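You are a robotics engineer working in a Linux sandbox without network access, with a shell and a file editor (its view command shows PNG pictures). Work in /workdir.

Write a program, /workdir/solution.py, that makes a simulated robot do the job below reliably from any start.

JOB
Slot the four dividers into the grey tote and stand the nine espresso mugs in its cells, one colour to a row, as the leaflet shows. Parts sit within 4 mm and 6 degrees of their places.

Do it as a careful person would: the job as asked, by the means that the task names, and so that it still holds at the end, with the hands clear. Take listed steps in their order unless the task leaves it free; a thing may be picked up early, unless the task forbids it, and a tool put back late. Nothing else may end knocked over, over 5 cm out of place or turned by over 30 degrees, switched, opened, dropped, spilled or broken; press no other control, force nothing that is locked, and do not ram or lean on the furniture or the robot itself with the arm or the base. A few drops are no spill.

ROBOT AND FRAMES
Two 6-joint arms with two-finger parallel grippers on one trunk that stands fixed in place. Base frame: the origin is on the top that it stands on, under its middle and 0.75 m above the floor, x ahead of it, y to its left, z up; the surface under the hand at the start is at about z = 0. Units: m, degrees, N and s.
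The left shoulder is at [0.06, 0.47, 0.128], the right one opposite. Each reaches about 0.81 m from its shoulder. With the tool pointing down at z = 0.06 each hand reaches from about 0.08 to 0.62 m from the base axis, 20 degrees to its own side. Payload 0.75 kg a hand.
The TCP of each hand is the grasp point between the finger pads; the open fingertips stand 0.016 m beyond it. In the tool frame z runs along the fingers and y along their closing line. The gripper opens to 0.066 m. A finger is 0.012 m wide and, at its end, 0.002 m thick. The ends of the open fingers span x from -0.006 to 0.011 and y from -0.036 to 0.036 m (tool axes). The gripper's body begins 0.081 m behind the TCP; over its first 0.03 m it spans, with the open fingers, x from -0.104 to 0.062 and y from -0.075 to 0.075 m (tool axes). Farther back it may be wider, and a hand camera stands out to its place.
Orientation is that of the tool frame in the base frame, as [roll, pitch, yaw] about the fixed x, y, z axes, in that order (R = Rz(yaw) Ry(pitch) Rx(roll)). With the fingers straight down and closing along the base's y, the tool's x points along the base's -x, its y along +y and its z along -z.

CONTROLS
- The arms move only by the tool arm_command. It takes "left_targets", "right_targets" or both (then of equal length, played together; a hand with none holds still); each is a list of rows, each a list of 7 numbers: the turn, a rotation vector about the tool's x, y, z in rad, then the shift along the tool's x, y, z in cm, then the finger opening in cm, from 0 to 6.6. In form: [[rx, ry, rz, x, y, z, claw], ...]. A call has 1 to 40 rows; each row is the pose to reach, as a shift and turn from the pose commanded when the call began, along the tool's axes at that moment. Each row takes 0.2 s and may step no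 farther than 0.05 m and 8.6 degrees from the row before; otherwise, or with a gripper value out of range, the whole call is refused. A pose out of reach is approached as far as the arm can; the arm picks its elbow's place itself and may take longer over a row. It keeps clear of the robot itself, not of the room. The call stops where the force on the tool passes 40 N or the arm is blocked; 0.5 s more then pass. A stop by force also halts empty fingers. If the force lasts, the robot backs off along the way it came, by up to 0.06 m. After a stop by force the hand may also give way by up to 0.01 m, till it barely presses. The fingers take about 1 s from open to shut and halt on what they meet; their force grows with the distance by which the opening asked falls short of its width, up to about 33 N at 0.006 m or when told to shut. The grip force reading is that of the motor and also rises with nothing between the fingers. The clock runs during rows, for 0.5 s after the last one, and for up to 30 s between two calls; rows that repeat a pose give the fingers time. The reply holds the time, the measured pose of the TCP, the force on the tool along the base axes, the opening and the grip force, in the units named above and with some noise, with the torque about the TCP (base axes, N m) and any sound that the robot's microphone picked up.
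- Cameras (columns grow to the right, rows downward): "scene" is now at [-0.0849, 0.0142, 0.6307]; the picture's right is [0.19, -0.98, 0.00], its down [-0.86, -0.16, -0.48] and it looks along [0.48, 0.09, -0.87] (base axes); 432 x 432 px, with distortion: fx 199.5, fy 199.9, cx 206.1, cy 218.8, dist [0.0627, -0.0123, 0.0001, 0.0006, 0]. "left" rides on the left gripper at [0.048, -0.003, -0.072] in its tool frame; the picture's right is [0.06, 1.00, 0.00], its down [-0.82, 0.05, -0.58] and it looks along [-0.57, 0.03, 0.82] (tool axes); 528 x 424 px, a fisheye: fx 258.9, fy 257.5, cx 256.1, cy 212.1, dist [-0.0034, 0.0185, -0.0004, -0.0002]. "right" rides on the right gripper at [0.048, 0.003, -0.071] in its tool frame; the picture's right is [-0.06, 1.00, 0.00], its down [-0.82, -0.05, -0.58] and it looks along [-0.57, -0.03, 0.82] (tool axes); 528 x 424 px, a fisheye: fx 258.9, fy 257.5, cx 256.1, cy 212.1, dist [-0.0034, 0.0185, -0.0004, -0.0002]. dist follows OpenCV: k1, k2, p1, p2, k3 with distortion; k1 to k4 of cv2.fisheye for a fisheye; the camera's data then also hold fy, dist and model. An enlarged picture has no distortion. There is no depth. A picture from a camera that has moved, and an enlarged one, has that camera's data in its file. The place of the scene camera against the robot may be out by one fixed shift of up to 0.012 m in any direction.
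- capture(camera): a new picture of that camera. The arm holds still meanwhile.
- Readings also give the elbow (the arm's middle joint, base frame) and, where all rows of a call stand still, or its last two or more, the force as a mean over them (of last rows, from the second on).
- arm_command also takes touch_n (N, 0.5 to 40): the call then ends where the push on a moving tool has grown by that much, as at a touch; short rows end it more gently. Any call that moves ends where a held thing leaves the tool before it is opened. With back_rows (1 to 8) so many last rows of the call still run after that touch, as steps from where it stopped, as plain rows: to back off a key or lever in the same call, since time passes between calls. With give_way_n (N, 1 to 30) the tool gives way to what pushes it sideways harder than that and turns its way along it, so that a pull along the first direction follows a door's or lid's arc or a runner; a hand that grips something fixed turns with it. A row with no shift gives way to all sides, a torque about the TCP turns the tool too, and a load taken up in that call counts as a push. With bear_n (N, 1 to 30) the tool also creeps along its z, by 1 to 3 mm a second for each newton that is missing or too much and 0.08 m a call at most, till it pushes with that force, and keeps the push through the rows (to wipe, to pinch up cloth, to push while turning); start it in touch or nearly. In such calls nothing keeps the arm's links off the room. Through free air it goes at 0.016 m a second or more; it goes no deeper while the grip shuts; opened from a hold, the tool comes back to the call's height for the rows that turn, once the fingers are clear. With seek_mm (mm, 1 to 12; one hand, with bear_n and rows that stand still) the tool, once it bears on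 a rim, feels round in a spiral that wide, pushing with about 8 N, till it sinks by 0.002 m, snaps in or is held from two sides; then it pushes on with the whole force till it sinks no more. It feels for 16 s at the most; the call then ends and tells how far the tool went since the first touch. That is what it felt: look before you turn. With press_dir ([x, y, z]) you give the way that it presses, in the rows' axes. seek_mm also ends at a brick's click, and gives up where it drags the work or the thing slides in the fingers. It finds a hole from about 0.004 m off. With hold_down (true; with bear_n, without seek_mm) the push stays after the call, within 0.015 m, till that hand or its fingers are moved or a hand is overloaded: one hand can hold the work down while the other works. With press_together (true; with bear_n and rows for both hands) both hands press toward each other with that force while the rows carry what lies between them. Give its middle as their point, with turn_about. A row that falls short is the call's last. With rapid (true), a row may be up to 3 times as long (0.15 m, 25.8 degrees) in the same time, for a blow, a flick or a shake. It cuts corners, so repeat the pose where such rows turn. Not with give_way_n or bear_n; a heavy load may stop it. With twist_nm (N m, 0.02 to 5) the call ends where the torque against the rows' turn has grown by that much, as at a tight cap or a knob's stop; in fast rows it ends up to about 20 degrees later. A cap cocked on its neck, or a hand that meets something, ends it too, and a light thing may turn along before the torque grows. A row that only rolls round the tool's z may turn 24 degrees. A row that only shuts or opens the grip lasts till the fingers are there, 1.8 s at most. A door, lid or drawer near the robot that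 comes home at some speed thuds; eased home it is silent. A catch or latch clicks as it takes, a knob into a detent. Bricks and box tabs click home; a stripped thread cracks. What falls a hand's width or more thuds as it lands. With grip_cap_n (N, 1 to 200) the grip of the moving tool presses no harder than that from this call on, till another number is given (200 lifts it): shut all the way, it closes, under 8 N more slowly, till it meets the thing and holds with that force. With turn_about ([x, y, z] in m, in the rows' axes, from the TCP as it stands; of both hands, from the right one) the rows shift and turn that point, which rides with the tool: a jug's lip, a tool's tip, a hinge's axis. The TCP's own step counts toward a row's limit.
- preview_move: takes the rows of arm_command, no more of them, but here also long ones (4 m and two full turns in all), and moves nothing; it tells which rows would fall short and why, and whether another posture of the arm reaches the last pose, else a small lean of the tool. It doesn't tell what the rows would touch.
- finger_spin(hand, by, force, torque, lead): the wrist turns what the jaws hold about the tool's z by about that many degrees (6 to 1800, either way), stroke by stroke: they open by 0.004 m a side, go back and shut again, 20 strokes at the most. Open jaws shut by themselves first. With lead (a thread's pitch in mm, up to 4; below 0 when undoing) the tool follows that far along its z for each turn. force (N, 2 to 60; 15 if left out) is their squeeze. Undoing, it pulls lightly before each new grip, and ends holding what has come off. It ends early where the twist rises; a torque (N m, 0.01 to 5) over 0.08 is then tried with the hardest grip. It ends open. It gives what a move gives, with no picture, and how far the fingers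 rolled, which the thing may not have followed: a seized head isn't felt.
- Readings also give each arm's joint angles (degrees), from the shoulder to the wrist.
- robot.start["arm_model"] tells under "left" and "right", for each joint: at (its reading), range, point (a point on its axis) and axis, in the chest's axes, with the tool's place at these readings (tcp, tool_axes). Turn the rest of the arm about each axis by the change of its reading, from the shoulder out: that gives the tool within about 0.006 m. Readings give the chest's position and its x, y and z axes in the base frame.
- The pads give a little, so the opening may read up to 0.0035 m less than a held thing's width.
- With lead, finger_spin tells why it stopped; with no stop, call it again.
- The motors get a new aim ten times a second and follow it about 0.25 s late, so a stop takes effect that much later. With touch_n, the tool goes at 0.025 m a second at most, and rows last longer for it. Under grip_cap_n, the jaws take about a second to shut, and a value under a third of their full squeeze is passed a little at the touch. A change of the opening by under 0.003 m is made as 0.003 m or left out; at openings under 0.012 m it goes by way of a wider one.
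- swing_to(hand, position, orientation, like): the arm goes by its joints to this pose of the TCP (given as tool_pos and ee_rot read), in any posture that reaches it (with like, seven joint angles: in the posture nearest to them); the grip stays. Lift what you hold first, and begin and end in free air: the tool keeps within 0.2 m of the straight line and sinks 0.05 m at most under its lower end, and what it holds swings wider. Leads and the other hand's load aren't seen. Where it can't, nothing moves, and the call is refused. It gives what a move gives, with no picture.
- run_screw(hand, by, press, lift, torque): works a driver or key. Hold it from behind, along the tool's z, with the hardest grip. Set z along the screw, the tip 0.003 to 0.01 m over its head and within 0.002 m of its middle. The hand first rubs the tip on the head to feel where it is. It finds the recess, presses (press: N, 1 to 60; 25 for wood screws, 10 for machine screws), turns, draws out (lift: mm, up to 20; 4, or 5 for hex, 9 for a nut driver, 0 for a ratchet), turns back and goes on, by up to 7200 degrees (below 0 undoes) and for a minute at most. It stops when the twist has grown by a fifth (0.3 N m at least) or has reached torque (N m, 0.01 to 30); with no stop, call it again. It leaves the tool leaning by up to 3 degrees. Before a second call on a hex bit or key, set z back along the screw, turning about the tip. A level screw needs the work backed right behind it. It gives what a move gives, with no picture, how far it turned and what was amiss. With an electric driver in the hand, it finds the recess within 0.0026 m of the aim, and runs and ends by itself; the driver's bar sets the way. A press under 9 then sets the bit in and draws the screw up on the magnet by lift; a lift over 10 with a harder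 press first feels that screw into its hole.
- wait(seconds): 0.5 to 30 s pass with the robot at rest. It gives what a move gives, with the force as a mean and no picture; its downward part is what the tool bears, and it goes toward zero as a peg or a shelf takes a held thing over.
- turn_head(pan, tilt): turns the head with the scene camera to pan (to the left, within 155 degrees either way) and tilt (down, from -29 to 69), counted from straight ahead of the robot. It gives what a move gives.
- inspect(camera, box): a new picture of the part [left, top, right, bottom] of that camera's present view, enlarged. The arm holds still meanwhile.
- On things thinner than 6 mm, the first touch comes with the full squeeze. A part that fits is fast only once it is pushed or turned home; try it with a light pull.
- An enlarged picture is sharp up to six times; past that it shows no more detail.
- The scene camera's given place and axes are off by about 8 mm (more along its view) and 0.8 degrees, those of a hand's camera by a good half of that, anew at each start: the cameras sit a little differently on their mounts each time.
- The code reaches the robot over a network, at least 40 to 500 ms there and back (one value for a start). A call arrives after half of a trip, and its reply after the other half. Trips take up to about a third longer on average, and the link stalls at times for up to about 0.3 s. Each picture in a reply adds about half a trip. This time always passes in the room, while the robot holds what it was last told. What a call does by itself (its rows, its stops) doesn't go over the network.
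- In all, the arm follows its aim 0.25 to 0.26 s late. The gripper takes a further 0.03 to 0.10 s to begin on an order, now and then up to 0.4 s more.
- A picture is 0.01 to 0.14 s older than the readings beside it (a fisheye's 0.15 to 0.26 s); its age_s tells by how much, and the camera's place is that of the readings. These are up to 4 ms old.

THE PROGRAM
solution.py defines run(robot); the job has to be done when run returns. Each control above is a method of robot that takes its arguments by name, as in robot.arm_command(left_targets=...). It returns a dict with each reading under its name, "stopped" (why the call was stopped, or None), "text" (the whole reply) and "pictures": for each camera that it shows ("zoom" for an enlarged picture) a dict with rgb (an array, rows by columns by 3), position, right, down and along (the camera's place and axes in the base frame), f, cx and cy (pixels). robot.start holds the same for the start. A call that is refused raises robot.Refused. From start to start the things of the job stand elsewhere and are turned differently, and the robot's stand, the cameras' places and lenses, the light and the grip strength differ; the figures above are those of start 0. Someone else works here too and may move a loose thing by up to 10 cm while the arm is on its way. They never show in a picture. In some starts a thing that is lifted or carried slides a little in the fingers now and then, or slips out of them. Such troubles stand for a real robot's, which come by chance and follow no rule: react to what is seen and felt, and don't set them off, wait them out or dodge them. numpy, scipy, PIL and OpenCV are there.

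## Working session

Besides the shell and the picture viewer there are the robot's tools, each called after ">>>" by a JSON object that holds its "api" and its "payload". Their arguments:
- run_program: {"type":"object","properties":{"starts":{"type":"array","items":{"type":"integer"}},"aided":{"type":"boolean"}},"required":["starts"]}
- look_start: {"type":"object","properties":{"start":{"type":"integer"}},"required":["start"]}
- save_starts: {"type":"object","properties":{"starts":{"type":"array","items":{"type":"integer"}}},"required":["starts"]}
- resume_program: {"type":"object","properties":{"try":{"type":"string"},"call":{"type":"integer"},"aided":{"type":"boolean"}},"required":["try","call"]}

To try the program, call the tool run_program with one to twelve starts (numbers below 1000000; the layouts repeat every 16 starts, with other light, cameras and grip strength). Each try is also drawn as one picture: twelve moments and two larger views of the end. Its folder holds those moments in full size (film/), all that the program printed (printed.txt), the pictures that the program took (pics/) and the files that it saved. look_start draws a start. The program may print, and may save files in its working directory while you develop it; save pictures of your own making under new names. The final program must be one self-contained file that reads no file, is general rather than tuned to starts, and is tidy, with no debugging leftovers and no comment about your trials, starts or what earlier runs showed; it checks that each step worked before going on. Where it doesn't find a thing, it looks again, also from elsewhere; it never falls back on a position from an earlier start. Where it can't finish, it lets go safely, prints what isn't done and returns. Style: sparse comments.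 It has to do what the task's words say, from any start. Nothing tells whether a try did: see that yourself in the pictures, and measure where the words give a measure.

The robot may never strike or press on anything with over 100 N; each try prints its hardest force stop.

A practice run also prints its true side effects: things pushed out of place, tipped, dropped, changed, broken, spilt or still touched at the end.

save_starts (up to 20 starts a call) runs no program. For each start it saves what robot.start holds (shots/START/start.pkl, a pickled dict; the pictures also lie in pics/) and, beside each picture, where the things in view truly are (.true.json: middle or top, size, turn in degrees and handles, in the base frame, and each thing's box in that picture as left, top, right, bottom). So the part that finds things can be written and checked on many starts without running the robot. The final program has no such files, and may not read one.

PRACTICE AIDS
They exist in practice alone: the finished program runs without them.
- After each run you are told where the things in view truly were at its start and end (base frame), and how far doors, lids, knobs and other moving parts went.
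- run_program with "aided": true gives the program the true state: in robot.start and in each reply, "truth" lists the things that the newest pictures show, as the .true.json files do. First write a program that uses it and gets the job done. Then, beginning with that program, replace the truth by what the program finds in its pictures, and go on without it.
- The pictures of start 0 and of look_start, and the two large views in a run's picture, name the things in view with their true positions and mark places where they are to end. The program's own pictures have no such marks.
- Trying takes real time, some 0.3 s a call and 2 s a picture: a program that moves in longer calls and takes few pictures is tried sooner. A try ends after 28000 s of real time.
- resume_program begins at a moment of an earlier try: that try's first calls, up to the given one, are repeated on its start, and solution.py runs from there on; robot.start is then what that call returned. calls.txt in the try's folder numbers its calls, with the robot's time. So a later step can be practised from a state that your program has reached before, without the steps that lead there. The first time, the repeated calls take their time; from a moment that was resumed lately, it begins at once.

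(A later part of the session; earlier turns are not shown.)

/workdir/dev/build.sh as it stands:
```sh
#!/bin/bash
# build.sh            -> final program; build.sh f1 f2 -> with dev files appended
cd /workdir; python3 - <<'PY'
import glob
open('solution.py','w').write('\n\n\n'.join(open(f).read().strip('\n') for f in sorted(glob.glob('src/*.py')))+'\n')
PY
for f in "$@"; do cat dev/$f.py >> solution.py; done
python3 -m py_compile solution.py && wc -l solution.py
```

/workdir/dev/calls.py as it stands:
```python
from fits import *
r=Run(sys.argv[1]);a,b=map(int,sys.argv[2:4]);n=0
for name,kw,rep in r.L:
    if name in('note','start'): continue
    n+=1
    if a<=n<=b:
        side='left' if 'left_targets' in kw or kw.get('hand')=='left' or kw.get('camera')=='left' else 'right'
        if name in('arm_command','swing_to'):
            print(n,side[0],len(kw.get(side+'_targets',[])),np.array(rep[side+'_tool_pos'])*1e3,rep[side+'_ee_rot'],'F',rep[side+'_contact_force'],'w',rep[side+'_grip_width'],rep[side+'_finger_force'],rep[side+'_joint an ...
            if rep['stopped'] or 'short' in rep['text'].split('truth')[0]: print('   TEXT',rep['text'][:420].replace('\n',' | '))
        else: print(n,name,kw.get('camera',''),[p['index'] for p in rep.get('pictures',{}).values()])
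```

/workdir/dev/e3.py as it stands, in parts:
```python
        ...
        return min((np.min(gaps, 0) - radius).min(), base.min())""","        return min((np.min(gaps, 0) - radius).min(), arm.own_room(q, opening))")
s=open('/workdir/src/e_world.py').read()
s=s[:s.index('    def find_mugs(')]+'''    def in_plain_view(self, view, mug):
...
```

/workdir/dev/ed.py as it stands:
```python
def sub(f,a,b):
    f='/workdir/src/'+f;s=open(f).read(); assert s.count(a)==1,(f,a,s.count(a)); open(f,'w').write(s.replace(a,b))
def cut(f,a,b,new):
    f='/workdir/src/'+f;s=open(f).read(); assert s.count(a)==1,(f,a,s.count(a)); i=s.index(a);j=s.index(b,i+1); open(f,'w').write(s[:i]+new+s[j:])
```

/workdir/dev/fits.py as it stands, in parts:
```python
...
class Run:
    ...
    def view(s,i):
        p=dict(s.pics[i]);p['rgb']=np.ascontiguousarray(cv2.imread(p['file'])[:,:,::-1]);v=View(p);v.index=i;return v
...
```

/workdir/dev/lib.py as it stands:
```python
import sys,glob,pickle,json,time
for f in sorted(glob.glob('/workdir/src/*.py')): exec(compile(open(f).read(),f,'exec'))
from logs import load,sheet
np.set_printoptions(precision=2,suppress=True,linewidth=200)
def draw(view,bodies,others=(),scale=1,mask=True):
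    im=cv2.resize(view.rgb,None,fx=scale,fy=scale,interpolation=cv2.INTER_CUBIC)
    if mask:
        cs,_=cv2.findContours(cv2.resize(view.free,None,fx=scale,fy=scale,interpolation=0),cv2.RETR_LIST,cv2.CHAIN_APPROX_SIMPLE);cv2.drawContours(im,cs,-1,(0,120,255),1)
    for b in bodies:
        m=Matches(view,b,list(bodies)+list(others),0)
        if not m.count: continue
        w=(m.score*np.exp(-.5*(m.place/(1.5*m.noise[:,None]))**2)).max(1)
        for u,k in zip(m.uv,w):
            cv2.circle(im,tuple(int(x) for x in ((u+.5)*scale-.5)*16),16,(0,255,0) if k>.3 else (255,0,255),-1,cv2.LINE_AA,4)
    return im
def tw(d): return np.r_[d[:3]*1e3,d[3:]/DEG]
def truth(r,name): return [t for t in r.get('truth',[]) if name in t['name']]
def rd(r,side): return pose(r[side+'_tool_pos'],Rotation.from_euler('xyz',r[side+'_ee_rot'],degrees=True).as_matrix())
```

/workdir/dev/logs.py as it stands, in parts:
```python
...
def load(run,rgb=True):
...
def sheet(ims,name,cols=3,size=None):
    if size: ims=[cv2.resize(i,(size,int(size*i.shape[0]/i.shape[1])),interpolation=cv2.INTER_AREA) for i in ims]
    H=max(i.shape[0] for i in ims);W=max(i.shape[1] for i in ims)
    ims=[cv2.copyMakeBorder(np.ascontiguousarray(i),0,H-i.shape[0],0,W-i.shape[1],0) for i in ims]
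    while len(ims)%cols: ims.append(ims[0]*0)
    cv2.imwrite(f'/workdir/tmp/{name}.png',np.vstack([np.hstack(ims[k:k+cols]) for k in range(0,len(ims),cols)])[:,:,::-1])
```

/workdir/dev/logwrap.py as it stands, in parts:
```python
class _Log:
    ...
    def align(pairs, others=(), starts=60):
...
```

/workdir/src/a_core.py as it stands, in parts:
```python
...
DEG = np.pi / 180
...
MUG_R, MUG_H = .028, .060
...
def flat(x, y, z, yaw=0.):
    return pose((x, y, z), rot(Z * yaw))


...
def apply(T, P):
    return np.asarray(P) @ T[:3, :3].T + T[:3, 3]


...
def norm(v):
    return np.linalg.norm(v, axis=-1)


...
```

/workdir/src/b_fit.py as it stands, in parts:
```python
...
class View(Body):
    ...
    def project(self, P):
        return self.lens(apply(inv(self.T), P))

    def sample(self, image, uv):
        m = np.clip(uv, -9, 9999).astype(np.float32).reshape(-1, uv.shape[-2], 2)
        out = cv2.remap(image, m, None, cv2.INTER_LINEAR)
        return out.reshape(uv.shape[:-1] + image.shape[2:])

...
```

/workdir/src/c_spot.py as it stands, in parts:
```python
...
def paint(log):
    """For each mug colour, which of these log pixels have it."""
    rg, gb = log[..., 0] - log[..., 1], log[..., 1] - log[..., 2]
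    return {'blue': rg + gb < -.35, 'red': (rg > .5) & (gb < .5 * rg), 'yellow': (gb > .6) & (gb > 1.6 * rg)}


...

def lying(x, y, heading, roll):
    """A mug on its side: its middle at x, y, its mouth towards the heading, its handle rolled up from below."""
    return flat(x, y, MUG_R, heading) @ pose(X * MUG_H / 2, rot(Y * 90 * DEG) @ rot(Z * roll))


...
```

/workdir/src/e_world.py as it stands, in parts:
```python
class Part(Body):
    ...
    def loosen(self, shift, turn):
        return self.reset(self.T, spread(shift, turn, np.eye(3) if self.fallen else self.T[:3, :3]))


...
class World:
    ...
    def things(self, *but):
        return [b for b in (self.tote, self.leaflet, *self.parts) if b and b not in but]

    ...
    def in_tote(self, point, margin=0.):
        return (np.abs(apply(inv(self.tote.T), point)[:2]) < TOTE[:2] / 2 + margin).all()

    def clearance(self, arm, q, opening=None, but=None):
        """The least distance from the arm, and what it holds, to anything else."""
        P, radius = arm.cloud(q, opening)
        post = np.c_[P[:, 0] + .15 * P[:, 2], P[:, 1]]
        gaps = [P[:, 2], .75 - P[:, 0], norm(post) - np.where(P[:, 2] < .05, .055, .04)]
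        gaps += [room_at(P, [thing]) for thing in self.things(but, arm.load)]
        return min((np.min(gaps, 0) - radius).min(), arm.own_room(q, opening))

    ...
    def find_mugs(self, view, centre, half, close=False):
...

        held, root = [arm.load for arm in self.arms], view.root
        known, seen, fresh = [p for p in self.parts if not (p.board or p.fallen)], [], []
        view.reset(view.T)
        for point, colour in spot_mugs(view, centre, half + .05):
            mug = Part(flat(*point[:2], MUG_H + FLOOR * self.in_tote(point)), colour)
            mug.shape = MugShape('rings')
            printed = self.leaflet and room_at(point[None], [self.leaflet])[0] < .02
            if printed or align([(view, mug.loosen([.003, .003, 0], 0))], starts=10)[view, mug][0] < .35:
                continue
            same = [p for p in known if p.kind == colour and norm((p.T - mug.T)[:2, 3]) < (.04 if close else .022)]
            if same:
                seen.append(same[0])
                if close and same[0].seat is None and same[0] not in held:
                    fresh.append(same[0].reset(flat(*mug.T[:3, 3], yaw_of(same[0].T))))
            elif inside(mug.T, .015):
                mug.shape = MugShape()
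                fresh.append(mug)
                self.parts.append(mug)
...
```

```bash
cd /workdir && cat src/d_arm.py; cd dev; python3 calls.py 016_start17 55 62 | cut -c1-260
```

```text
OPEN = .066
HAND = (((-.04, -.075, -.125), (.04, .075, -.081)), ((-.104, -.035, -.16), (0, .035, -.081)),
        ((0, -.025, -.11), (.068, .025, -.062)))
HAND_POINTS = np.vstack([lattice(*box, (3, 3, 2)) for box in HAND])


class Trouble(Exception):
    """A step that did not work out."""


def downward(heading, lean=0.):
    """Tool axes with x towards the heading and the fingers leaning that way from straight down."""
    return rot(Z * heading) @ rot(X * np.pi) @ rot(Y * lean)


def eased(n):
    """Shares of a move, slowing towards the end."""
    t = np.arange(1, int(n) + 1) / int(n)
    return t + t * t - t ** 3


class Arm:
    """One arm, with a running estimate of how its true pose differs from its readings."""
    JOINTS = [0, 1, 3, 4, 5, 6]
    OFFSET, BASE, SAG, LOCAL, MOUNT = slice(0, 6), slice(6, 12), 12, slice(13, 19), slice(19, 25)
    DOUBT = np.r_[np.array([1, 1, 1.5, 2, 2, 2.5]) * DEG, .016, .014, .003, np.array([.3, .3, 1.1, .3]) * DEG,
                  [.001] * 3, [.2 * DEG] * 3, .004, .003, .005, [.35 * DEG] * 3]
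    # How far each joint rests from its command: by itself, by friction, per metre of lever, by friction under it.
    LAG = np.radians([[-.02, -.14, -.48, -.03, .08, -.02], [-.13, -.04, -.1, -.2, -.18, -.14],
                      [0, 2.7, 2.65, 9.7, 3.6, 6.8], [0, -1.6, -1.1, 0, 0, 0]])

    def __init__(self, robot, side):
        self.robot, self.side = robot, side
        start = robot.start
        model, chest = start['arm_model'][side], Z * start['chest position'][2]
        self.zero = np.radians(model['at'])[self.JOINTS]
        self.limits = np.radians(model['range'])[self.JOINTS]
        self.points = np.array(model['point'])[self.JOINTS] + chest
        self.axes = unit(np.array(model['axis'])[self.JOINTS])
        self.home = pose(model['tcp'] + chest, Rotation.from_matrix(np.array(model['tool_axes']).T).as_matrix())
        self.shoulder = self.points[1]
        self.error, self.cov = np.zeros(25), np.diag(self.DOUBT ** 2)
        self.extra_lag, self.push = np.zeros((2, 6)), np.zeros(6)
        self.load, self.held = None, np.eye(4)
        self.q = self.zero
        self.read(start)
        self.command, self.opening = self.reading, OPEN
        self.mount = inv(self.reading) @ View(start['pictures'][side]).told
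        self.synced = False

    def chain(self, q):
        T, axes, points = np.eye(4), [], []
        for axis, point, angle in zip(self.axes, self.points, q - self.zero):
            axes.append(T[:3, :3] @ axis)
            points.append(apply(T, point))
            R = rot(axis * angle)
            T = T @ pose(point - R @ point, R)
        T = T @ self.home
        return T, np.vstack([np.cross(axes, T[:3, 3] - np.array(points)).T, np.transpose(axes)]), np.array(points)

    def model(self, q):
        """True tool pose at these readings, and its derivative by the error terms."""
        e = self.error
        load = np.sin(q[1]) + .5 * np.sin(q[1] + q[2]) - .9
        T, J, _ = self.chain(q + e[self.OFFSET] + np.eye(6)[1] * load * e[self.SAG])
        base = np.eye(6)
        base[:3, 3:] = np.cross(np.eye(3), T[:3, 3]).T
        T = nudged(T, base @ e[self.BASE] + e[self.LOCAL])
        return T, np.c_[J, base, J[:, 1] * load, np.eye(6), np.zeros((6, 6))]

    @property
    def tool(self):
        return self.model(self.q)[0]

    @property
    def camera(self):
        return nudged(self.mount, self.error[self.MOUNT])

    def solve(self, goal, q, forward=None):
        """Joint readings for a pose, or None where it is out of reach."""
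        q = np.array(q, float)
        for _ in range(25):
            T, J = (forward or self.model)(q)[:2]
            miss, J = gap(T, goal), J[:, :6]
            if np.abs(miss).max() < 2e-5:
                return q
            step = np.linalg.solve(J.T @ J + 1e-6 * np.eye(6), J.T @ miss)
            q += step * min(1, .4 / np.abs(step).max())
        return None

    def posture(self, goal, margin=4 * DEG):
        """The elbow-up posture for a pose, or None where it is out of reach or near a joint's limit."""
        out = goal[:3, 3] - .2 * goal[:3, 2] - self.shoulder - self.error[self.BASE][:3]
        if norm(out) > .615:
            return None
        q = np.array([np.arctan2(out[1], out[0]) * self.axes[0, 2], 0, 90 * DEG, 0, 90 * DEG, 0])
        T, J, _ = self.chain(q)
        q[5] = wrap(yaw_of(goal) - yaw_of(T)) * np.sign(J[5, 5])
        q = self.solve(goal, q)
        if q is None:
            return None
        q[5] = wrap(q[5])
        fits = (q > self.limits[:, 0] + margin).all() and (q < self.limits[:, 1] - margin).all()
        return q if fits and q[2] > 28 * DEG else None

    def read(self, reply):
        side, before = self.side, self.q
        axes = Rotation.from_euler('xyz', reply[side + '_ee_rot'], degrees=True).as_matrix()
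        self.reading = pose(reply[side + '_tool_pos'], axes)
        self.width = reply[side + '_grip_width']
        rough = np.radians(reply[side + '_joint angles'])[self.JOINTS]
        q = self.solve(self.reading, rough, self.chain)
        self.q = rough if q is None or np.abs(q - rough).max() > 2 * DEG else q
        keep = np.exp(-norm(self.q - before) / .8)
        fade = np.ones(25)
        fade[self.LOCAL] = keep
        self.error = self.error * fade
        self.cov = self.cov * np.outer(fade, fade) + np.diag((1 - fade ** 2) * self.DOUBT ** 2)

    def aim(self, q, push=0):
        """The pose to command so that the joints come to rest at q after turning the way of push."""
        T, J, joints = self.chain(q)
        lever = np.cross(T[:3, 3] - .12 * T[:3, 2] - joints, J[3:].T)[:, 2]
        weight = 1.09 if self.load and not self.load.board else 1
        rest, friction, sag, drag = self.LAG
        rest, friction = self.extra_lag + (rest + sag * lever * weight, friction + drag * np.abs(lever))
        return self.chain(q - rest - push * friction)[0]

    def resync(self):
        """Sets the commanded pose outright, since rows only count from it."""
        T = self.aim(self.q)
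        angles = np.insert(np.degrees(self.q), 2, 0)
        try:
            self.read(self.robot.swing_to(
                hand=self.side, position=T[:3, 3].tolist(), like=angles.tolist(),
                orientation=Rotation.from_matrix(T[:3, :3]).as_euler('xyz', degrees=True).tolist()))
        except self.robot.Refused:
            return
        self.command, self.synced, self.push = T, True, np.zeros(6)

    def rows(self, poses):
        steps = [inv(self.command) @ T for T in poses]
        return [[*rotvec(D[:3, :3]).tolist(), *(D[:3, 3] * 100).tolist(), self.opening * 100] for D in steps]

    def send(self, poses, **options):
        for i in range(0, len(poses), 16):
            part = poses[i:i + 16]
            reply = self.robot.arm_command(**{self.side + '_targets': self.rows(part)}, **options)
            self.command = part[-1]
            self.read(reply)
            if reply['stopped'] or 'short by' in reply['text']:
                self.command, self.synced = self.aim(self.q), False
                raise Trouble(f"{self.side} arm: {reply['stopped'] or 'fell short'}")

    def follow(self, path, hold=2, learn=True):
        """Moves through joint readings, leading each joint by the lag that its friction causes."""
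        poses, last = [], self.q
        for q in path:
            self.push = np.where(np.abs(q - last) > 1e-6, np.clip(self.push + (q - last) / (.04 * DEG), -1, 1), 0)
            before = poses[-1] if poses else self.command
            d = gap(before, self.aim(q, self.push))
            n = int(max(norm(d[:3]) / .045, norm(d[3:]) / (8.3 * DEG))) + 1
            poses += [nudged(before, d * k / n) for k in range(1, n + 1)]
            last = q
        self.send(poses + poses[-1:] * hold)
        if learn:
            off = np.clip(self.q - last, -.8 * DEG, .8 * DEG) * (np.abs(self.push) == 1)
            self.extra_lag += (.12 * off, .04 * off * self.push)

    def trace(self, poses):
        path = [self.q]
        for T in poses:
            path.append(self.solve(T, path[-1]))
            if path[-1] is None:
                raise Trouble(f'{self.side} arm: out of reach')
        return path[1:]

    def line(self, goal, step=.02, **options):
        """Moves the tool along a straight line, slowing towards the end."""
        start = self.tool
        d = gap(start, goal)
        shares = eased(max(norm(d[:3]) / step, norm(d[3:]) / (6 * DEG)) + 2)
        self.follow(self.trace([nudged(start, d * t) for t in shares]), **options)

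    def approach(self, goal):
        """Comes to a pose from a little above, with a run-up in every joint so that none sticks short."""
        q = self.solve(goal, self.q)
        if q is None:
            raise Trouble(f'{self.side} arm: out of reach')
        above = self.solve(raised(goal, .02), q)
        run = np.ones(6) * 1e-9 if above is None else q - above
        run = np.where(np.abs(run) > .8 * DEG, run, .8 * DEG * np.sign(run))
        self.follow([self.q + (q - run - self.q) * t for t in eased(4 + norm(q - run - self.q) / (4 * DEG))],
                    hold=0, learn=False)
        self.follow([q - run * (1 - t) for t in eased(5)])

    def links(self, q):
        """Points along the upper arm, forearm and wrist."""
        T, _, joints = self.chain(q)
        corners = [joints[1], joints[2], joints[4], T[:3, 3] - .15 * T[:3, 2]]
        return [np.linspace(a, b, n) + self.error[self.BASE][:3] for a, b, n in zip(corners, corners[1:], (6, 6, 2))]

    def cloud(self, q, opening=None):
        """Points and radii that cover the arm and what it holds."""
        T = self.model(q)[0]
        parts = [(apply(T, FingerShape(opening or self.width).cloud()), 0),
                 (apply(T, HAND_POINTS), .008),
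                 (np.vstack(self.links(q)), .05)]
        if self.load:
            parts.append((apply(T @ self.held, self.load.shape.hull), 0))
        return np.vstack([P for P, _ in parts]), np.concatenate([np.full(len(P), r) for P, r in parts])

    def own_room(self, q, opening=None):
        """How far the commanded hand stays outside the zone that the robot keeps round the arm's base."""
        T = self.aim(q)
        fingers = FingerShape(opening or self.width).cloud()
        P = apply(T, np.vstack([fingers, HAND_POINTS]))
        P = np.c_[norm(P[:, :2] - self.shoulder[:2]), P[:, 2]]
        return min(outside_box(P[:len(fingers)], -1, (.115, .087)).min(), outside_box(P, -1, (.066, .22)).min())

    def solids(self):
        """Convex solids that cover the arm in a picture."""
        T, cube = self.tool, lattice([-1] * 3, [1] * 3)
        hand = FingerShape(self.width).solids() + [lattice(*box) for box in HAND]
        return ([apply(T, P) for P in hand] + [self.shoulder + cube * [.05, .05, .04] - Z * .06]
                + [np.vstack([P[0] + .038 * cube, P[-1] + .038 * cube]) for P in self.links(self.q)])

    def grip(self, opening):
        self.opening = opening
        self.send([self.command])
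        self.send([self.command] * 2)

    def look(self):
        """A picture from the hand camera, with its expected pose and the fingers masked."""
        view = View(self.robot.capture(camera=self.side)['pictures'][self.side])
        q = self.solve(view.told @ inv(self.mount), self.q, self.chain)
        self.q = self.q if q is None else q
        tool, A = self.model(self.q)
        T = tool @ self.camera
        A[:3] += np.cross(A[3:].T, T[:3, 3] - tool[:3, 3]).T
        A[:, self.MOUNT] = np.kron(np.eye(2), tool[:3, :3])
        noise = spread(.0003, .08)
        view.reset(T, np.linalg.cholesky(A @ self.cov @ A.T + noise @ noise.T))
        view.slope = A
        for solid in FingerShape(self.width).solids():
            view.block(apply(tool, solid), 4)
        return view

    def learn(self, view):
        """Takes a fitted camera pose into the error estimate."""
        before = view.root @ view.root.T
        gain = self.cov @ view.slope.T @ np.linalg.inv(before)
        self.error = self.error + gain @ gap(view.guess, view.T)
        self.cov = self.cov - gain @ (before - view.cov) @ gain.T

    def doubt_place(self):
        self.cov[self.LOCAL, self.LOCAL] += np.diag(self.DOUBT[self.LOCAL] ** 2)

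    def find_mount(self):
        """Finds where the camera sits on the hand from the outline of the open fingers."""
        self.read(self.robot.wait(seconds=1))
        view = View(self.robot.capture(camera=self.side)['pictures'][self.side])
        self.mount = inv(self.reading) @ view.told
        view.reset(self.mount, np.diag(self.DOUBT[self.MOUNT]))
        fingers = Body(np.eye(4), shape=FingerShape(OPEN))
        if align([(view, fingers)], starts=120)[view, fingers][0] < .65:
            return False
        view.slope = np.eye(25)[self.MOUNT]
        view.cov = view.cov + np.diag([.0003] * 3 + [0] * 3) ** 2
        self.learn(view)
        return True


55 l 1 [344.1 267.8  40.9] [-175.4, 43.2, 165.3] F [1.7, 0.1, 2.4] w 0.0553 25.8 
56 l 2 [344.1 267.9  40.9] [-175.5, 43.2, 165.3] F [0.6, -1.0, 4.0] w 0.0553 25.5 
57 l 12 [347.3 262.9 126.5] [-173.8, 45.2, 165.6] F [1.5, 0.4, -4.9] w 0.0553 26.2 
58 l 16 [245.  480.9 138.6] [177.1, -14.6, -116.9] F [1.6, -0.1, 1.3] w 0.0553 25.6 
59 l 10 [238.1 463.7 119.2] [-175.9, -44.5, -96.7] F [0.3, -0.1, 2.0] w 0.0553 25.8 
60 l 8 [241.7 464.3  69.5] [-177.0, -43.2, -94.4] F [-1.0, -3.0, 5.6] w 0.0553 25.7 
   TEXT clock: 92.0 | left_tool_pos: [0.2417, 0.4643, 0.0695] | left_ee_rot: [-177.0, -43.2, -94.4] | left_contact_force: [-1.0, -3.0, 5.6] | left_ft_torque: [1.68, -0.32, 0.31] | left_grip_width: 0.0553 | left_finger_force: 25.7 | left_joint angles: [-35.9, -
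61 l 0 [241.7 464.3  69.6] [-177.0, -43.2, -94.4] F [-1.6, -1.0, 3.4] w 0.0553 25.6 
62 l 10 [241.1 461.3 150. ] [-176.2, -44.0, -95.2] F [0.5, 0.6, -6.1] w 0.0553 25.8 
```

```bash
cd /workdir && python3 - <<'E'
import json,glob,collections
d=collections.defaultdict(list)
for f in glob.glob('shots/*/**/*.true.json',recursive=True):
    t=json.load(open(f))
    t=t if isinstance(t,list) else t.get('things',t)
    for o in t:
        d[o['name']].append(o)
for k,v in d.items():
    import numpy as np
    c=np.array([o.get('middle') or o.get('top') for o in v])
    print(k,len(v),c.min(0),c.max(0),v[0].get('size'),{a:b for a,b in v[0].items() if a not in('name','middle','size','box')})
E
ls runs/016_start17/film
```

```text
00_0s.png
01_25s.png
02_51s.png
03_77s.png
04_104s.png
05_123s.png
06_152s.png
07_189s.png
08_236s.png
09_287s.png
10_345s.png
11_399s.pngTraceback (most recent call last):
  File "<stdin>", line 11, in <module>
    return umr_minimum(a, axis, None, out, keepdims, initial, where)
TypeError: '<=' not supported between instances of 'NoneType' and 'NoneType'
```

```bash
cd /workdir && python3 - <<'E'
import json,glob,collections
import numpy as np
d=collections.defaultdict(list)
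for f in glob.glob('shots/*/**/*.true.json',recursive=True):
    t=json.load(open(f))
    t=t if isinstance(t,list) else t.get('things',t)
    for o in t:
        d[o['name']].append(o)
for k,v in d.items():
    c=np.array([o.get('middle') or o.get('top') or [0,0,0] for o in v])
    print(k,len(v),c.min(0),c.max(0),str({a:b for a,b in v[0].items() if a not in('name','middle','box')})[:140])
E
cd dev; python3 - <<'E'
from fits import *
r=Run('016_start17')
sheet([cv2.resize(r.view(0).rgb,None,fx=2,fy=2)]+[cv2.resize(r.view(i).rgb,None,fx=1.4,fy=1.4) for i in (33,)],'a',2)
E
```

```text
grey tote 48 [0 0 0] [0 0 0] {'centre': [0.373, -0.033, 0.028], 'size': [0.245, 0.227, 0.056], 'yaw': -95.0, 'tilt': 0, 'foot_top_z': [0.0, 0.056]}
long divider 96 [0 0 0] [0 0 0] {'centre': [0.37, -0.241, 0.028], 'size': [0.235, 0.003, 0.046], 'yaw': 0.0, 'tilt': 0, 'foot_top_z': [0.005, 0.051]}
short divider 96 [0 0 0] [0 0 0] {'centre': [0.37, -0.205, 0.028], 'size': [0.217, 0.003, 0.046], 'yaw': 0.0, 'tilt': 0, 'foot_top_z': [0.005, 0.051]}
blue espresso mug 144 [0 0 0] [0 0 0] {'centre': [0.402, 0.302, 0.03], 'size': [0.073, 0.056, 0.06], 'yaw': -36.0, 'tilt': 0, 'foot_top_z': [0.0, 0.06]}
yellow espresso mug 144 [0 0 0] [0 0 0] {'centre': [0.468, 0.411, 0.03], 'size': [0.073, 0.056, 0.06], 'yaw': -172.0, 'tilt': 0, 'foot_top_z': [0.0, 0.06]}
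red espresso mug 144 [0 0 0] [0 0 0] {'centre': [0.466, 0.187, 0.03], 'size': [0.073, 0.056, 0.06], 'yaw': -39.0, 'tilt': 0, 'foot_top_z': [0.0, 0.06]}
tote leaflet 42 [0 0 0] [0 0 0] {'centre': [0.634, -0.02, 0.133], 'size': [0.42, 0.193, 0.265], 'yaw': -90.0, 'tilt': 0, 'foot_top_z': [0.0, 0.265]}
red ink valve 36 [0 0 0] [0 0 0] {'centre': [0.477, -0.445, 0.046], 'handles': [[0.476, -0.445, 0.05]], 'moves': 'turns', 'axis': [0.0, 0.0, -1.0], 'pivot': [0.48, -0.445, 0
pink hose plug 6 [0 0 0] [0 0 0] {'centre': [0.356, -0.453, 0.006], 'size': [0.013, 0.013, 0.046], 'yaw': 179.0, 'tilt': 90, 'foot_top_z': [-0.001, 0.014]}
address label 3 [0 0 0] [0 0 0] {'centre': [0.278, 0.675, 0.075], 'size': [0.06, 0.08, 0.0], 'yaw': -90.0, 'tilt': 0, 'foot_top_z': [0.075, 0.076]}
```

View /workdir/tmp/a.png

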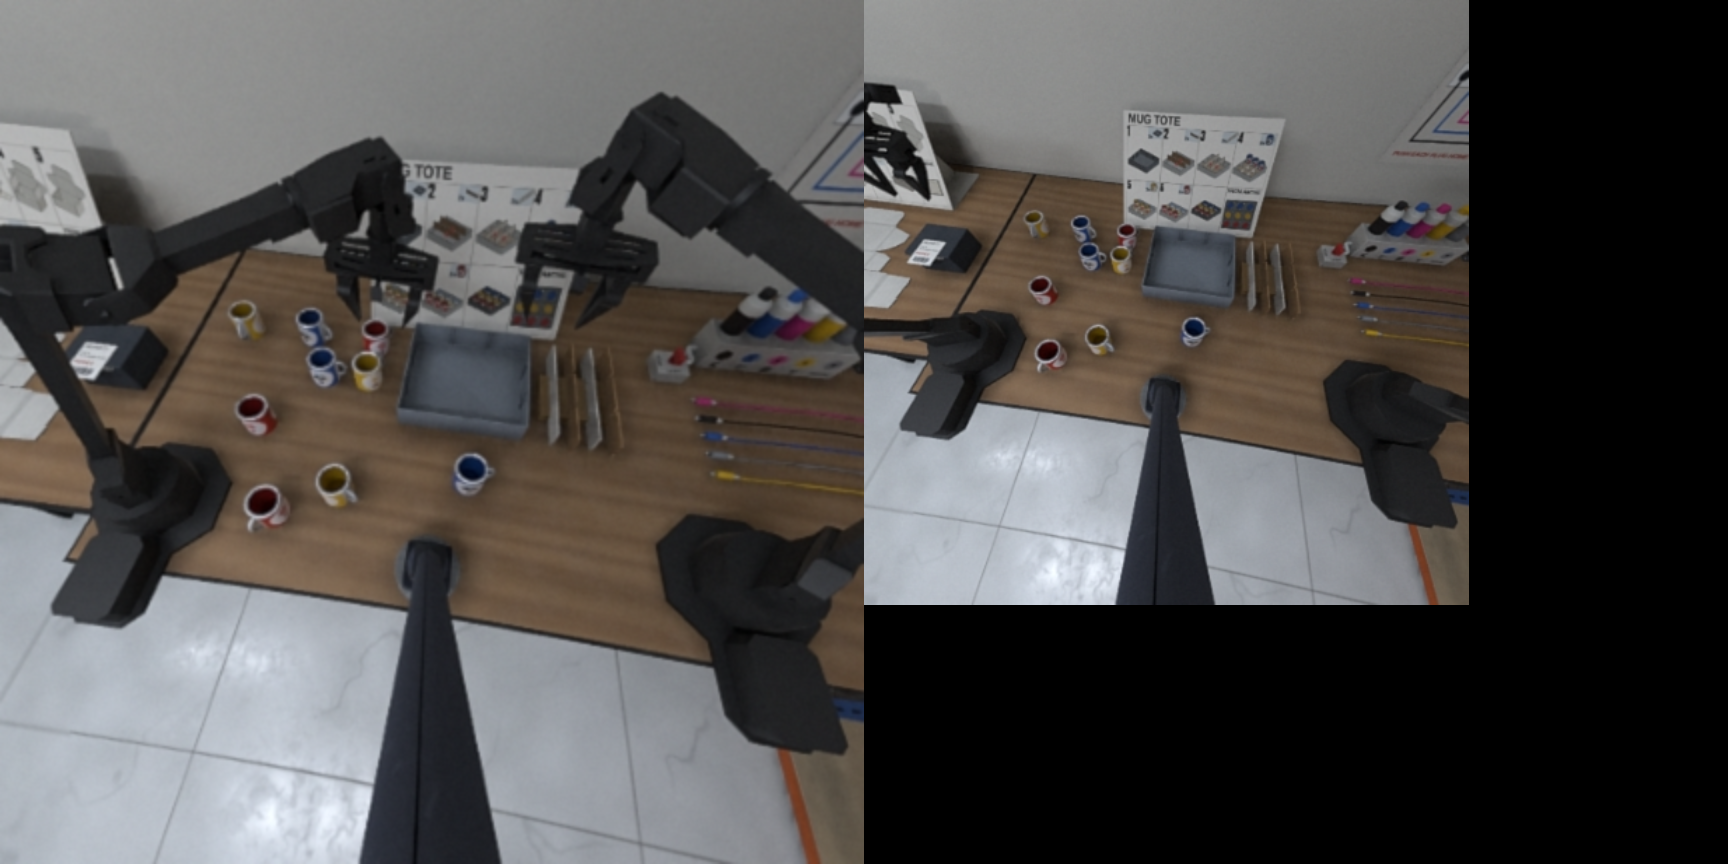

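```bash
cd /workdir && python3 - <<'E'
import sys;sys.path.insert(0,'dev')
from ed import *
sub('src/c_spot.py','''def lying(x, y''','''def has_wall(view, rim):
    """Whether anything but the bare table shows beneath a rim; the mouth of a fallen mug looks like one too."""
    toward = view.T[:3, 3] - rim
    wall = [apply(flat(*rim, np.arctan2(toward[1], toward[0]) + turn * DEG), X * MUG_R - Z * depth)
            for turn in (-30, 0, 30) for depth in (.015, .025, .035, .045)]
    log = view.sample(view.log, view.project(np.array(wall)))
    return np.any([*paint(log).values(), np.ptp(log, axis=1) < .3], 0).mean() > .2


def lying(x, y''')
sub('src/e_world.py','''            if printed or align([(view, mug.loosen([.003, .003, 0], 0))], starts=10)[view, mug][0] < .35:
                continue
''','''            share = 0 if printed else align([(view, mug.loosen([.003, .003, 0], 0))], starts=10)[view, mug][0]
            if share < (.35 if close else .45) or not (close or self.in_tote(point) or has_wall(view, mug.T[:3, 3])):
                continue
''')
sub('src/e_world.py','''        gaps = [P[:, 2], .75 - P[:, 0], norm(post) - np.where(P[:, 2] < .05, .055, .04)]
''','''        beside = np.where(radius > 0, np.maximum(.56 - np.abs(P[:, 1]), P[:, 2] - .085), 1)
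        gaps = [P[:, 2], .75 - P[:, 0], beside, norm(post) - np.where(P[:, 2] < .05, .055, .04)]
''')
sub('src/e_world.py','''"""The least distance from the arm, and what it holds, to anything else."""''','''"""The least distance from the arm and its load to the table, wall, neighbouring work, camera post and things."""''')
E
cat dev/tplan.py | head -50; dev/build.sh logwrap; cat src/c_shapes.py | sed -n 1,193p
```

```text
from lib import *
class R:
    def __init__(s,st): s.start=st
for i in map(int,sys.argv[1:]):
    st=pickle.load(open(f'../shots/{i}/start.pkl','rb'));tr=json.load(open(f'../shots/{i}/pics/000_scene.true.json'))['things']
    j=Job(R(st));w=j.world
    w.leaflet=Body(flat(.54,-.02,0),shape=LeafletShape())
    for t in tr:
        n=t['name'];c=np.array(t['centre']);y=t.get('yaw',0)*DEG
        if n=='grey tote': w.tote=Body(flat(*c[:2],0,y),shape=ToteShape())
        elif 'leaflet' in n: w.leaflet=Body(flat(c[0]-.0965,c[1],0,y+np.pi/2),shape=LeafletShape())
        elif 'divider' in n: w.parts.append(Part(flat(*c[:2],RACK_TOP,y),n.split()[0]))
        elif 'mug' in n: w.parts.append(Part(flat(*(c[:2]-.0085*np.array([np.cos(y),np.sin(y)])),MUG_H,y),n.split()[0]))
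    out=[];t0=time.time()
    j.search=lambda k:None
    for kind,_ in STEPS:
        for n in range(8):
            if not j.open_places(kind): break
            try: k,c=j.next_carry(kind,j.open_places(kind))
            except Trouble as e: out.append(f'{kind}:FAIL');break
            g=c.grip;final=c.spot is None
            out.append('%s%d:%s%+.0f/%.0f%s%s'%(kind[0],k,c.arm.side[0].upper(),yaw_of(g)/DEG,np.arcsin(g[2,0])/DEG,'/%.0f'%(g[0,3]*1e3) if c.part.board and abs(g[0,3])>.008 else '','' if final else '>'))
            c.part.reset(w.tote.T@c.seat if final else c.spot)
            j.filled={a:p for a,p in j.filled.items() if p is not c.part}
            if final: c.part.seat=c.seat;j.filled[kind,k]=c.part
    print(i,' '.join(out),'%.0fs'%(time.time()-t0))
1969 solution.py
class ToteShape:
    ROUND = .0015

    def edges(self, eye):
        rows = []
        for axis, across in ((0, 1), (1, 0)):
            half = np.eye(3)[across] * (TOTE[across] / 2 - .007)
            for out in np.eye(3)[axis] * [[1], [-1]]:
                mid = out * (TOTE[axis] / 2 - self.ROUND)
                if eye @ out < TOTE[axis] / 2:
                    mid, side = mid + Z * (TOTE[2] - self.ROUND), out + Z
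                else:
                    mid, side = mid + Z * self.ROUND, out - Z
                rows.append(line(mid - half, mid + half, side, BLUISH, self.ROUND))
        return np.vstack(rows)

    def walls(self):
        for axis in (0, 1):
            for sign in (1, -1):
                low, high = TOTE * [-.5, -.5, 0], TOTE * [.5, .5, 1]
                low[axis], high[axis] = sorted((sign * TOTE[axis] / 2, sign * (TOTE[axis] / 2 - WALL)))
                yield low, high

    def hides(self, eye, P):
        return np.any([behind_box(eye, P, *wall) for wall in self.walls()], 0)

    def distance(self, P):
        return np.min([outside_box(P, *wall) for wall in self.walls()], 0)


class BoardShape:
    CHAMFER, NOTCH = .003, .002

    def __init__(self, kind):
        self.kind, self.half = kind, LENGTH[kind] / 2
        self.notch = PITCH[0 if kind == 'long' else 1] / 2
        self.cue = np.array([-1.3, 0, .7]) if kind == 'long' else BRIGHT
        self.box = (-self.half, -BOARD_T / 2, -BOARD_H), (self.half, BOARD_T / 2, 0)
        self.hull = lattice(*self.box, (12, 1, 2)) * [1, 0, 1]

    def edges(self, eye):
        near = Y * np.copysign(BOARD_T / 2, eye[1])
        end, mouth, low = self.half - self.CHAMFER, self.NOTCH + self.CHAMFER, -Z * BOARD_H
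        whole = [(-end, end)]
        parts = [(-end, -self.notch - mouth), (mouth - self.notch, self.notch - mouth), (self.notch + mouth, end)]
        top, bottom = (parts, whole) if self.kind == 'long' else (whole, parts)
        facing, astride = abs(eye[1]) / norm(eye) > .12, abs(eye[1]) < BOARD_T / 2
        rows = [line(X * a - near, X * b - near, -near, self.cue, step=.004) for a, b in top]
        if facing or astride:
            rows += [line(X * a + near, X * b + near, near, self.cue, weight=.5, step=.004) for a, b in top]
        if not astride:
            rows += [line(X * a + near + low, X * b + near + low, near - Z * .001, ANY if facing else self.cue,
                          weight=.6) for a, b in bottom]
        for s in (1, -1):
            tip, drop = s * X * self.half - Z * self.CHAMFER, low + 2 * Z * self.CHAMFER
            if facing:
                p = tip + (-near if s * eye[0] > self.half else near)
                rows.append(line(p, p + drop, s * X, ANY, step=.003))
                z = (-.005, -.021) if self.kind == 'long' else (-.025, -.041)
                for t in (1, -1):
                    p = X * (s * self.notch + t * self.NOTCH)
                    p = p + (-near if t * (p[0] - eye[0]) > 0 else near)
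                    rows.append(line(p + Z * z[0], p + Z * z[1], -t * X, ANY, step=.004, weight=.6))
            else:
                if s * eye[0] > self.half + .02:
                    rows += [line(tip + d, tip + d + drop, d, self.cue, step=.004) for d in (near, -near)]
                    tip = tip + drop
                rows.append(line(tip - near / 2, tip + near / 2, s * X - Z * (s * eye[0] > self.half + .02) * 2,
                                 self.cue, weight=2))
        return np.vstack(rows)

    def hides(self, eye, P):
        return behind_box(eye, P, *self.box)

    def distance(self, P):
        return outside_box(P, *self.box)


def ring(n):
    a = (np.arange(n) + .5) * 2 * np.pi / n
    return np.c_[np.cos(a), np.sin(a), 0 * a]


class MugShape:
    INNER, OUTER, LIP, FOOT = .0235, .028, .0005, -.0573
    HANDLE_AT, HANDLE_SIZE, HANDLE_R = np.array([.0312, 0, -.029]), np.array([.0111, 0, .0178]), .0034
    HANDLE_BOX = (0, -.004, -.05), (.046, .004, -.009)
    hull = np.vstack([ring(8) * MUG_R, ring(8) * MUG_R - Z * MUG_H, [.045, 0, -.04]])

    def __init__(self, *drawn):
        self.drawn = drawn or ('rings', 'handle')

    def handle_line(self, n):
        a = np.linspace(-.9, 1.25, n)[:, None]
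        return (self.HANDLE_AT + (X * np.cos(a) + Z * np.sin(a)) * self.HANDLE_SIZE,
                unit((Z * np.cos(a) - X * np.sin(a)) * self.HANDLE_SIZE))

    def rings(self, eye):
        out = ring(40)
        along, near = np.cross(Z, out), out @ eye > MUG_R + .004
        foot = (near & (out[:, 0] < .9)) | (eye[2] < -MUG_H)
        rows = [edge(out[foot] * MUG_R + Z * self.FOOT, along[foot], out[foot], ANY, weight=.4)]
        if eye[2] < .012:
            return rows + [edge(out[near] * self.OUTER + Z * self.LIP, along[near], Z, ANY, .001)]
        return rows + [edge(out * self.INNER + Z * self.LIP, along, -out, BRIGHT),
                       edge(out * self.OUTER + Z * self.LIP, along, out, BRIGHT, weight=.7)]

    def sides(self, eye):
        turn = np.arccos(min(1, MUG_R / norm(eye[:2])))
        outs = [rot(Z * a) @ unit(eye * [1, 1, 0]) for a in (turn, -turn)]
        return [line(out * MUG_R, out * MUG_R + Z * self.FOOT, out, ANY, step=.004) for out in outs]

    def handle(self, eye):
        P, along = self.handle_line(12)
        seen = ~self.hides(eye, P, .002)
        side = np.cross(along, eye - P)[seen]
        return [edge(P[seen], along[seen], s * side, WHITISH, self.HANDLE_R) for s in (1, -1)]

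    def edges(self, eye):
        return np.vstack([rows for name in self.drawn for rows in getattr(self, name)(eye)])

    def paintwork(self):
        """Points on the mug, their normals, and whether each is coloured rather than white."""
        out, depth = np.repeat(ring(36), 9, 0), np.tile(np.linspace(.005, .053, 9), 36)
        turn = np.arccos(out[:, 0]) / DEG
        oval = np.hypot((turn - 101) / 57, (depth - .029) / .025)
        coloured = (turn > 27) & (oval > 1.08)
        plain = coloured | (turn < 17) | (np.abs(oval - .78) < .12)
        faces = [(r, 0, 1, True) for r in (.012, .019)] + [(.026, 0, 1, False)]
        faces += [(r, -MUG_H, -1, False) for r in (.01, .018, .024)]
        parts = [((out * MUG_R - Z * depth[:, None])[plain], out[plain], coloured[plain])]
        parts += [(ring(14) * r + Z * z, np.tile(Z * up, (14, 1)), [inside] * 14) for r, z, up, inside in faces]
        return map(np.concatenate, zip(*parts))

    def hides(self, eye, P, margin=.0005):
        d = eye - P
        dz = np.where(np.abs(d[:, 2]) < 1e-9, 1e-9, d[:, 2])
        t = np.sort(np.clip((np.array([[-MUG_H], [0]]) - P[:, 2]) / dz, 0, 1), 0)
        closest = np.clip(-(P * d)[:, :2].sum(1) / np.maximum((d[:, :2] ** 2).sum(1), 1e-12), *t)
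        return (t[1] > t[0]) & (norm((P + d * closest[:, None])[:, :2]) < MUG_R + margin)

    def distance(self, P):
        body = outside_box(np.c_[norm(P[:, :2]), P[:, 2]], (-MUG_R, -MUG_H), (MUG_R, 0))
        return np.minimum(body, outside_box(P, *self.HANDLE_BOX))


class LeafletShape:
    """The leaning sheet; origin at the middle of its foot, x away from the reader."""
    HALF, TOP = .21, np.array([.153, 0, .265])

    def edges(self, eye):
        a, b = Y * self.HALF, -Y * self.HALF
        return np.vstack([line(a, b, -self.TOP, WHITISH, step=.015),
                          line(a + self.TOP, b + self.TOP, self.TOP, BRIGHT, step=.015, weight=.5)]
                         + [line(p, p + self.TOP, p, BRIGHT, step=.008) for p in (a, b)])

    def hides(self, eye, P):
        return np.zeros(len(P), bool)

    def distance(self, P):
        face = P @ unit(np.cross(self.TOP, Y))
        return np.maximum(face, outside_box(P, (0, -self.HALF, 0), (.2, self.HALF, self.TOP[2]))) - .004


class FingerShape:
    """Outline of both fingers in the tool frame, as the hand camera sees it."""
    LINES = (((9.1, 1.5, 14), (17.6, 18.4, -27), X, .002), ((4.2, 0, 16), (-2.6, 0, 16), Z - Y, .001),
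             ((-2.1, 0, 13), (-19.3, 4.2, -42), -X - Y, .003))
    TIP = [[9.5, 0, 16], [9.5, 1.5, 16], [-2.5, 0, 16], [-2.5, 1.5, 16], [-23, 4, -53], [-23, 24, -53],
           [21, 24, -42], [21, 4, -42]]
    ROOT = [[x, y, z] for x, z in ((27, -45), (26, -57), (21, -72), (-23, -53), (-23, -81)) for y in (4, 25)]

    def __init__(self, opening):
        self.opening = opening

    def place(self, mm, sign):
        return (np.array(mm) / 1000 + Y * self.opening / 2) * [1, sign, 1]

    def edges(self, eye):
        return np.vstack([line(self.place(a, s), self.place(b, s), out * [1, s, 1], DARK, step=step)
                          for a, b, out, step in self.LINES for s in (1, -1)])

    def solids(self):
        return [self.place(part, s) for part in (self.TIP, self.ROOT) for s in (1, -1)]

    def cloud(self):
        mm = []
        for z in (16, 12, 8, 4, 0, -6, -12, -20, -30, -42, -57, -72):
            up = min(16 - z, 62)
            mm += [(x, y, z) for x in np.linspace(-3 - .3 * up, 9.5 + .2 * up, 3) for y in (0, 2 + .39 * up)]
        return np.vstack([self.place(mm, s) for s in (1, -1)])

Traceback (most recent call last):
  File "<stdin>", line 3, in <module>
  File "/workdir/dev/ed.py", line 2, in sub
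    f='/workdir/src/'+f;s=open(f).read(); assert s.count(a)==1,(f,a,s.count(a)); open(f,'w').write(s.replace(a,b))
                          ~~~~^^^
FileNotFoundError: [Errno 2] No such file or directory: '/workdir/src/src/c_spot.py'
```

```bash
cd /workdir && python3 - <<'E'
import sys;sys.path.insert(0,'dev')
from ed import *
sub('c_spot.py','''def lying(x, y''','''def has_wall(view, rim):
    """Whether anything but the bare table shows beneath a rim; the mouth of a fallen mug looks like one too."""
    toward = view.T[:3, 3] - rim
    wall = [apply(flat(*rim, np.arctan2(toward[1], toward[0]) + turn * DEG), X * MUG_R - Z * depth)
            for turn in (-30, 0, 30) for depth in (.015, .025, .035, .045)]
    log = view.sample(view.log, view.project(np.array(wall)))
    return np.any([*paint(log).values(), np.ptp(log, axis=1) < .3], 0).mean() > .2


def lying(x, y''')
sub('e_world.py','''            if printed or align([(view, mug.loosen([.003, .003, 0], 0))], starts=10)[view, mug][0] < .35:
                continue
''','''            share = 0 if printed else align([(view, mug.loosen([.003, .003, 0], 0))], starts=10)[view, mug][0]
            if share < (.35 if close else .45) or not (close or self.in_tote(point) or has_wall(view, mug.T[:3, 3])):
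                continue
''')
sub('e_world.py','''        gaps = [P[:, 2], .75 - P[:, 0], norm(post) - np.where(P[:, 2] < .05, .055, .04)]
''','''        beside = np.where(radius > 0, np.maximum(.56 - np.abs(P[:, 1]), P[:, 2] - .085), 1)
        gaps = [P[:, 2], .75 - P[:, 0], beside, norm(post) - np.where(P[:, 2] < .05, .055, .04)]
''')
sub('e_world.py','''"""The least distance from the arm, and what it holds, to anything else."""''','''"""The least distance from the arm and its load to the table, wall, next workplaces, camera post and things."""''')
E
dev/build.sh logwrap; cd dev; (python3 tplan.py 0 1 2 3 4 5 6 7 > ../tmp/p1.txt 2>&1 & python3 tplan.py 8 9 10 11 12 13 14 15 > ../tmp/p2.txt 2>&1; wait); cat ../tmp/p1.txt ../tmp/p2.txt
```

```text
1980 solution.py
0 l0:R+180/0/17 l1:R+0/0 s0:R+0/12 s1:R+0/0 b0:L+0/0> b0:R+8/0 b1:L+8/22 b2:L-116/12> b2:L+8/12 y0:L+0/0> y0:R+8/0 y1:L+8/12 y2:L+8/0 r0:L+0/0> r0:R+16/0 r1:L+16/12 r2:L+8/0 25s
1 l0:R+180/12/18 l1:R+180/0 s0:R+0/24 s1:R+0/0 b0:R+8/0 b1:L+8/22 b2:L+16/12 y0:L+8/31 y1:L+8/12 y2:L+8/0 r0:L+16/31 r1:L+16/12 r2:L+8/0 13s
2 l0:R+180/0 l1:R+0/0 s0:R+0/0/-17 s1:R+0/0 b0:R+8/0 b1:R+8/-12 b2:L-8/22 y0:L+0/0> y0:R+8/0 y1:L+8/31 y2:L+8/12 r0:L+0/0> r0:R+16/0 r1:L+16/22 r2:L+8/0 15s
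3 l0:R+180/12 l1:R+180/0 s0:R+0/24 s1:R+0/0 b0:L+0/0> b0:R+8/0 b1:L+16/31 b2:L+0/22 y0:L+8/31 y1:L+8/12 y2:L-0/-12> y2:L+16/12 r0:L+16/22 r1:L+16/12 r2:L+8/0 18s
4 l0:R+180/0 l1:R+0/0 s0:R+0/0 s1:R+0/0 b0:R+8/0 b1:L+8/31 b2:L+8/12 y0:L+0/0> y0:R+8/0 y1:L+8/22 y2:L+0/12 r0:L+0/0> r0:R+16/0 r1:L+16/12 r2:L+8/0 16s
5 l0:R+0/12/-18 l1:R+0/0 s0:R+0/0 s1:R+180/-12/-13 b0:R+16/31 b1:L+8/0 b2:L+8/0 y0:L+0/0> y0:R+8/12 y1:L+0/0> y1:R+16/0 y2:L+8/-22 r0:L+0/0> r0:R+16/12 r1:L+0/0> r1:R+16/0 r2:L+8/0> r2:R+16/12 24s
6 l0:R+180/12/18 l1:R-0/-12 s0:R+0/24/-72 s1:R+0/0/-17 b0:L+8/22 b1:L+8/12 b2:L+16/12 y0:L+8/12 y1:L-20/12> y1:L+8/0 y2:L+8/-22 r0:L+16/12 r1:L+16/0 r2:L+8/0 18s
7 l0:R+180/12 l1:R+180/0 s0:R+0/24 s1:R+0/0 b0:L+0/0> b0:R+8/0 b1:L+16/31 b2:L+8/-22> b2:L+0/22 y0:R+8/0 y1:L+16/22 y2:L+16/12 r0:L+16/22 r1:L+16/12 r2:L+16/12 16s
8 l0:R+180/12 l1:R+180/0 s0:R+0/24 s1:R+0/0 b0:R+8/0 b1:L+16/31 b2:L+0/22 y0:R+0/0 y1:L+8/22 y2:L+16/12 r0:L+16/31 r1:L+16/12 r2:L+8/0 13s
9 l0:R+0/0 l1:R+0/0 s0:R+0/0 s1:R+0/0 b0:R+8/0 b1:L+8/31 b2:L+16/12 y0:L+0/0> y0:R+8/0 y1:L+8/22 y2:L-0/-22> y2:L+8/0 r0:L+0/0> r0:R+16/0 r1:L+16/12 r2:L+8/0 18s
10 l0:R+0/0 l1:R+0/0 s0:R+180/0 s1:R+0/0 b0:R+160/31 b1:L+8/31 b2:L+8/12 y0:R+16/-12 y1:L+8/31 y2:L+8/-12> y2:R+8/0 r0:L+0/0> r0:R+16/0 r1:L+16/22 r2:L+8/0 22s
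11 l0:R+180/0/17 l1:R+0/0 s0:R+0/12 s1:R+0/0 b0:L+0/0> b0:R+8/0 b1:L+8/22 b2:L-8/-22> b2:L+16/12 y0:R+0/22 y1:L+8/12 y2:L+8/0 r0:L+16/31 r1:L+16/12 r2:L+0/12 20s
12 l0:R+0/12/-18 l1:R+0/0 s0:R+0/0 s1:R+0/12 b0:L+0/0> b0:R+8/22 b1:L+8/0 b2:L+8/0 y0:L+0/0> y0:R+8/12 y1:L+8/0> y1:R+8/0 y2:L+35/12> y2:R+8/0 r0:L+0/0> r0:R+24/12 r1:L-8/0> r1:R+8/0 r2:L+8/0> r2:R+8/0 25s
13 l0:R+180/12 l1:R+0/0 s0:R+180/-12/-13 s1:R+0/0 b0:R+8/-12 b1:L+8/22 b2:L-0/-22> b2:L+8/12 y0:L+0/0> y0:R+8/0 y1:L+8/22 y2:L+0/22 r0:L+16/31 r1:L+16/12 r2:L+8/12 14s
14 l0:R+180/12/18 l1:R+180/0/17 s0:R+0/24 s1:R+0/0 b0:R+8/0 b1:L+8/31 b2:L+16/-12> b2:L+16/12 y0:L+8/31 y1:L+8/12 y2:L+35/-31> y2:L+16/12 r0:L+16/22 r1:L+16/12 r2:L+8/0 18s
15 l0:R+0/0 l1:R+0/0 s0:R+0/0 s1:R+0/0 b0:R+8/-12 b1:L+0/0> b1:R+8/0 b2:L-8/22 y0:L+0/0> y0:R+8/0 y1:L+8/22 y2:L+0/0> y2:R+8/0 r0:L+0/0> r0:R+16/0 r1:L+16/22 r2:L+8/12 17s
```

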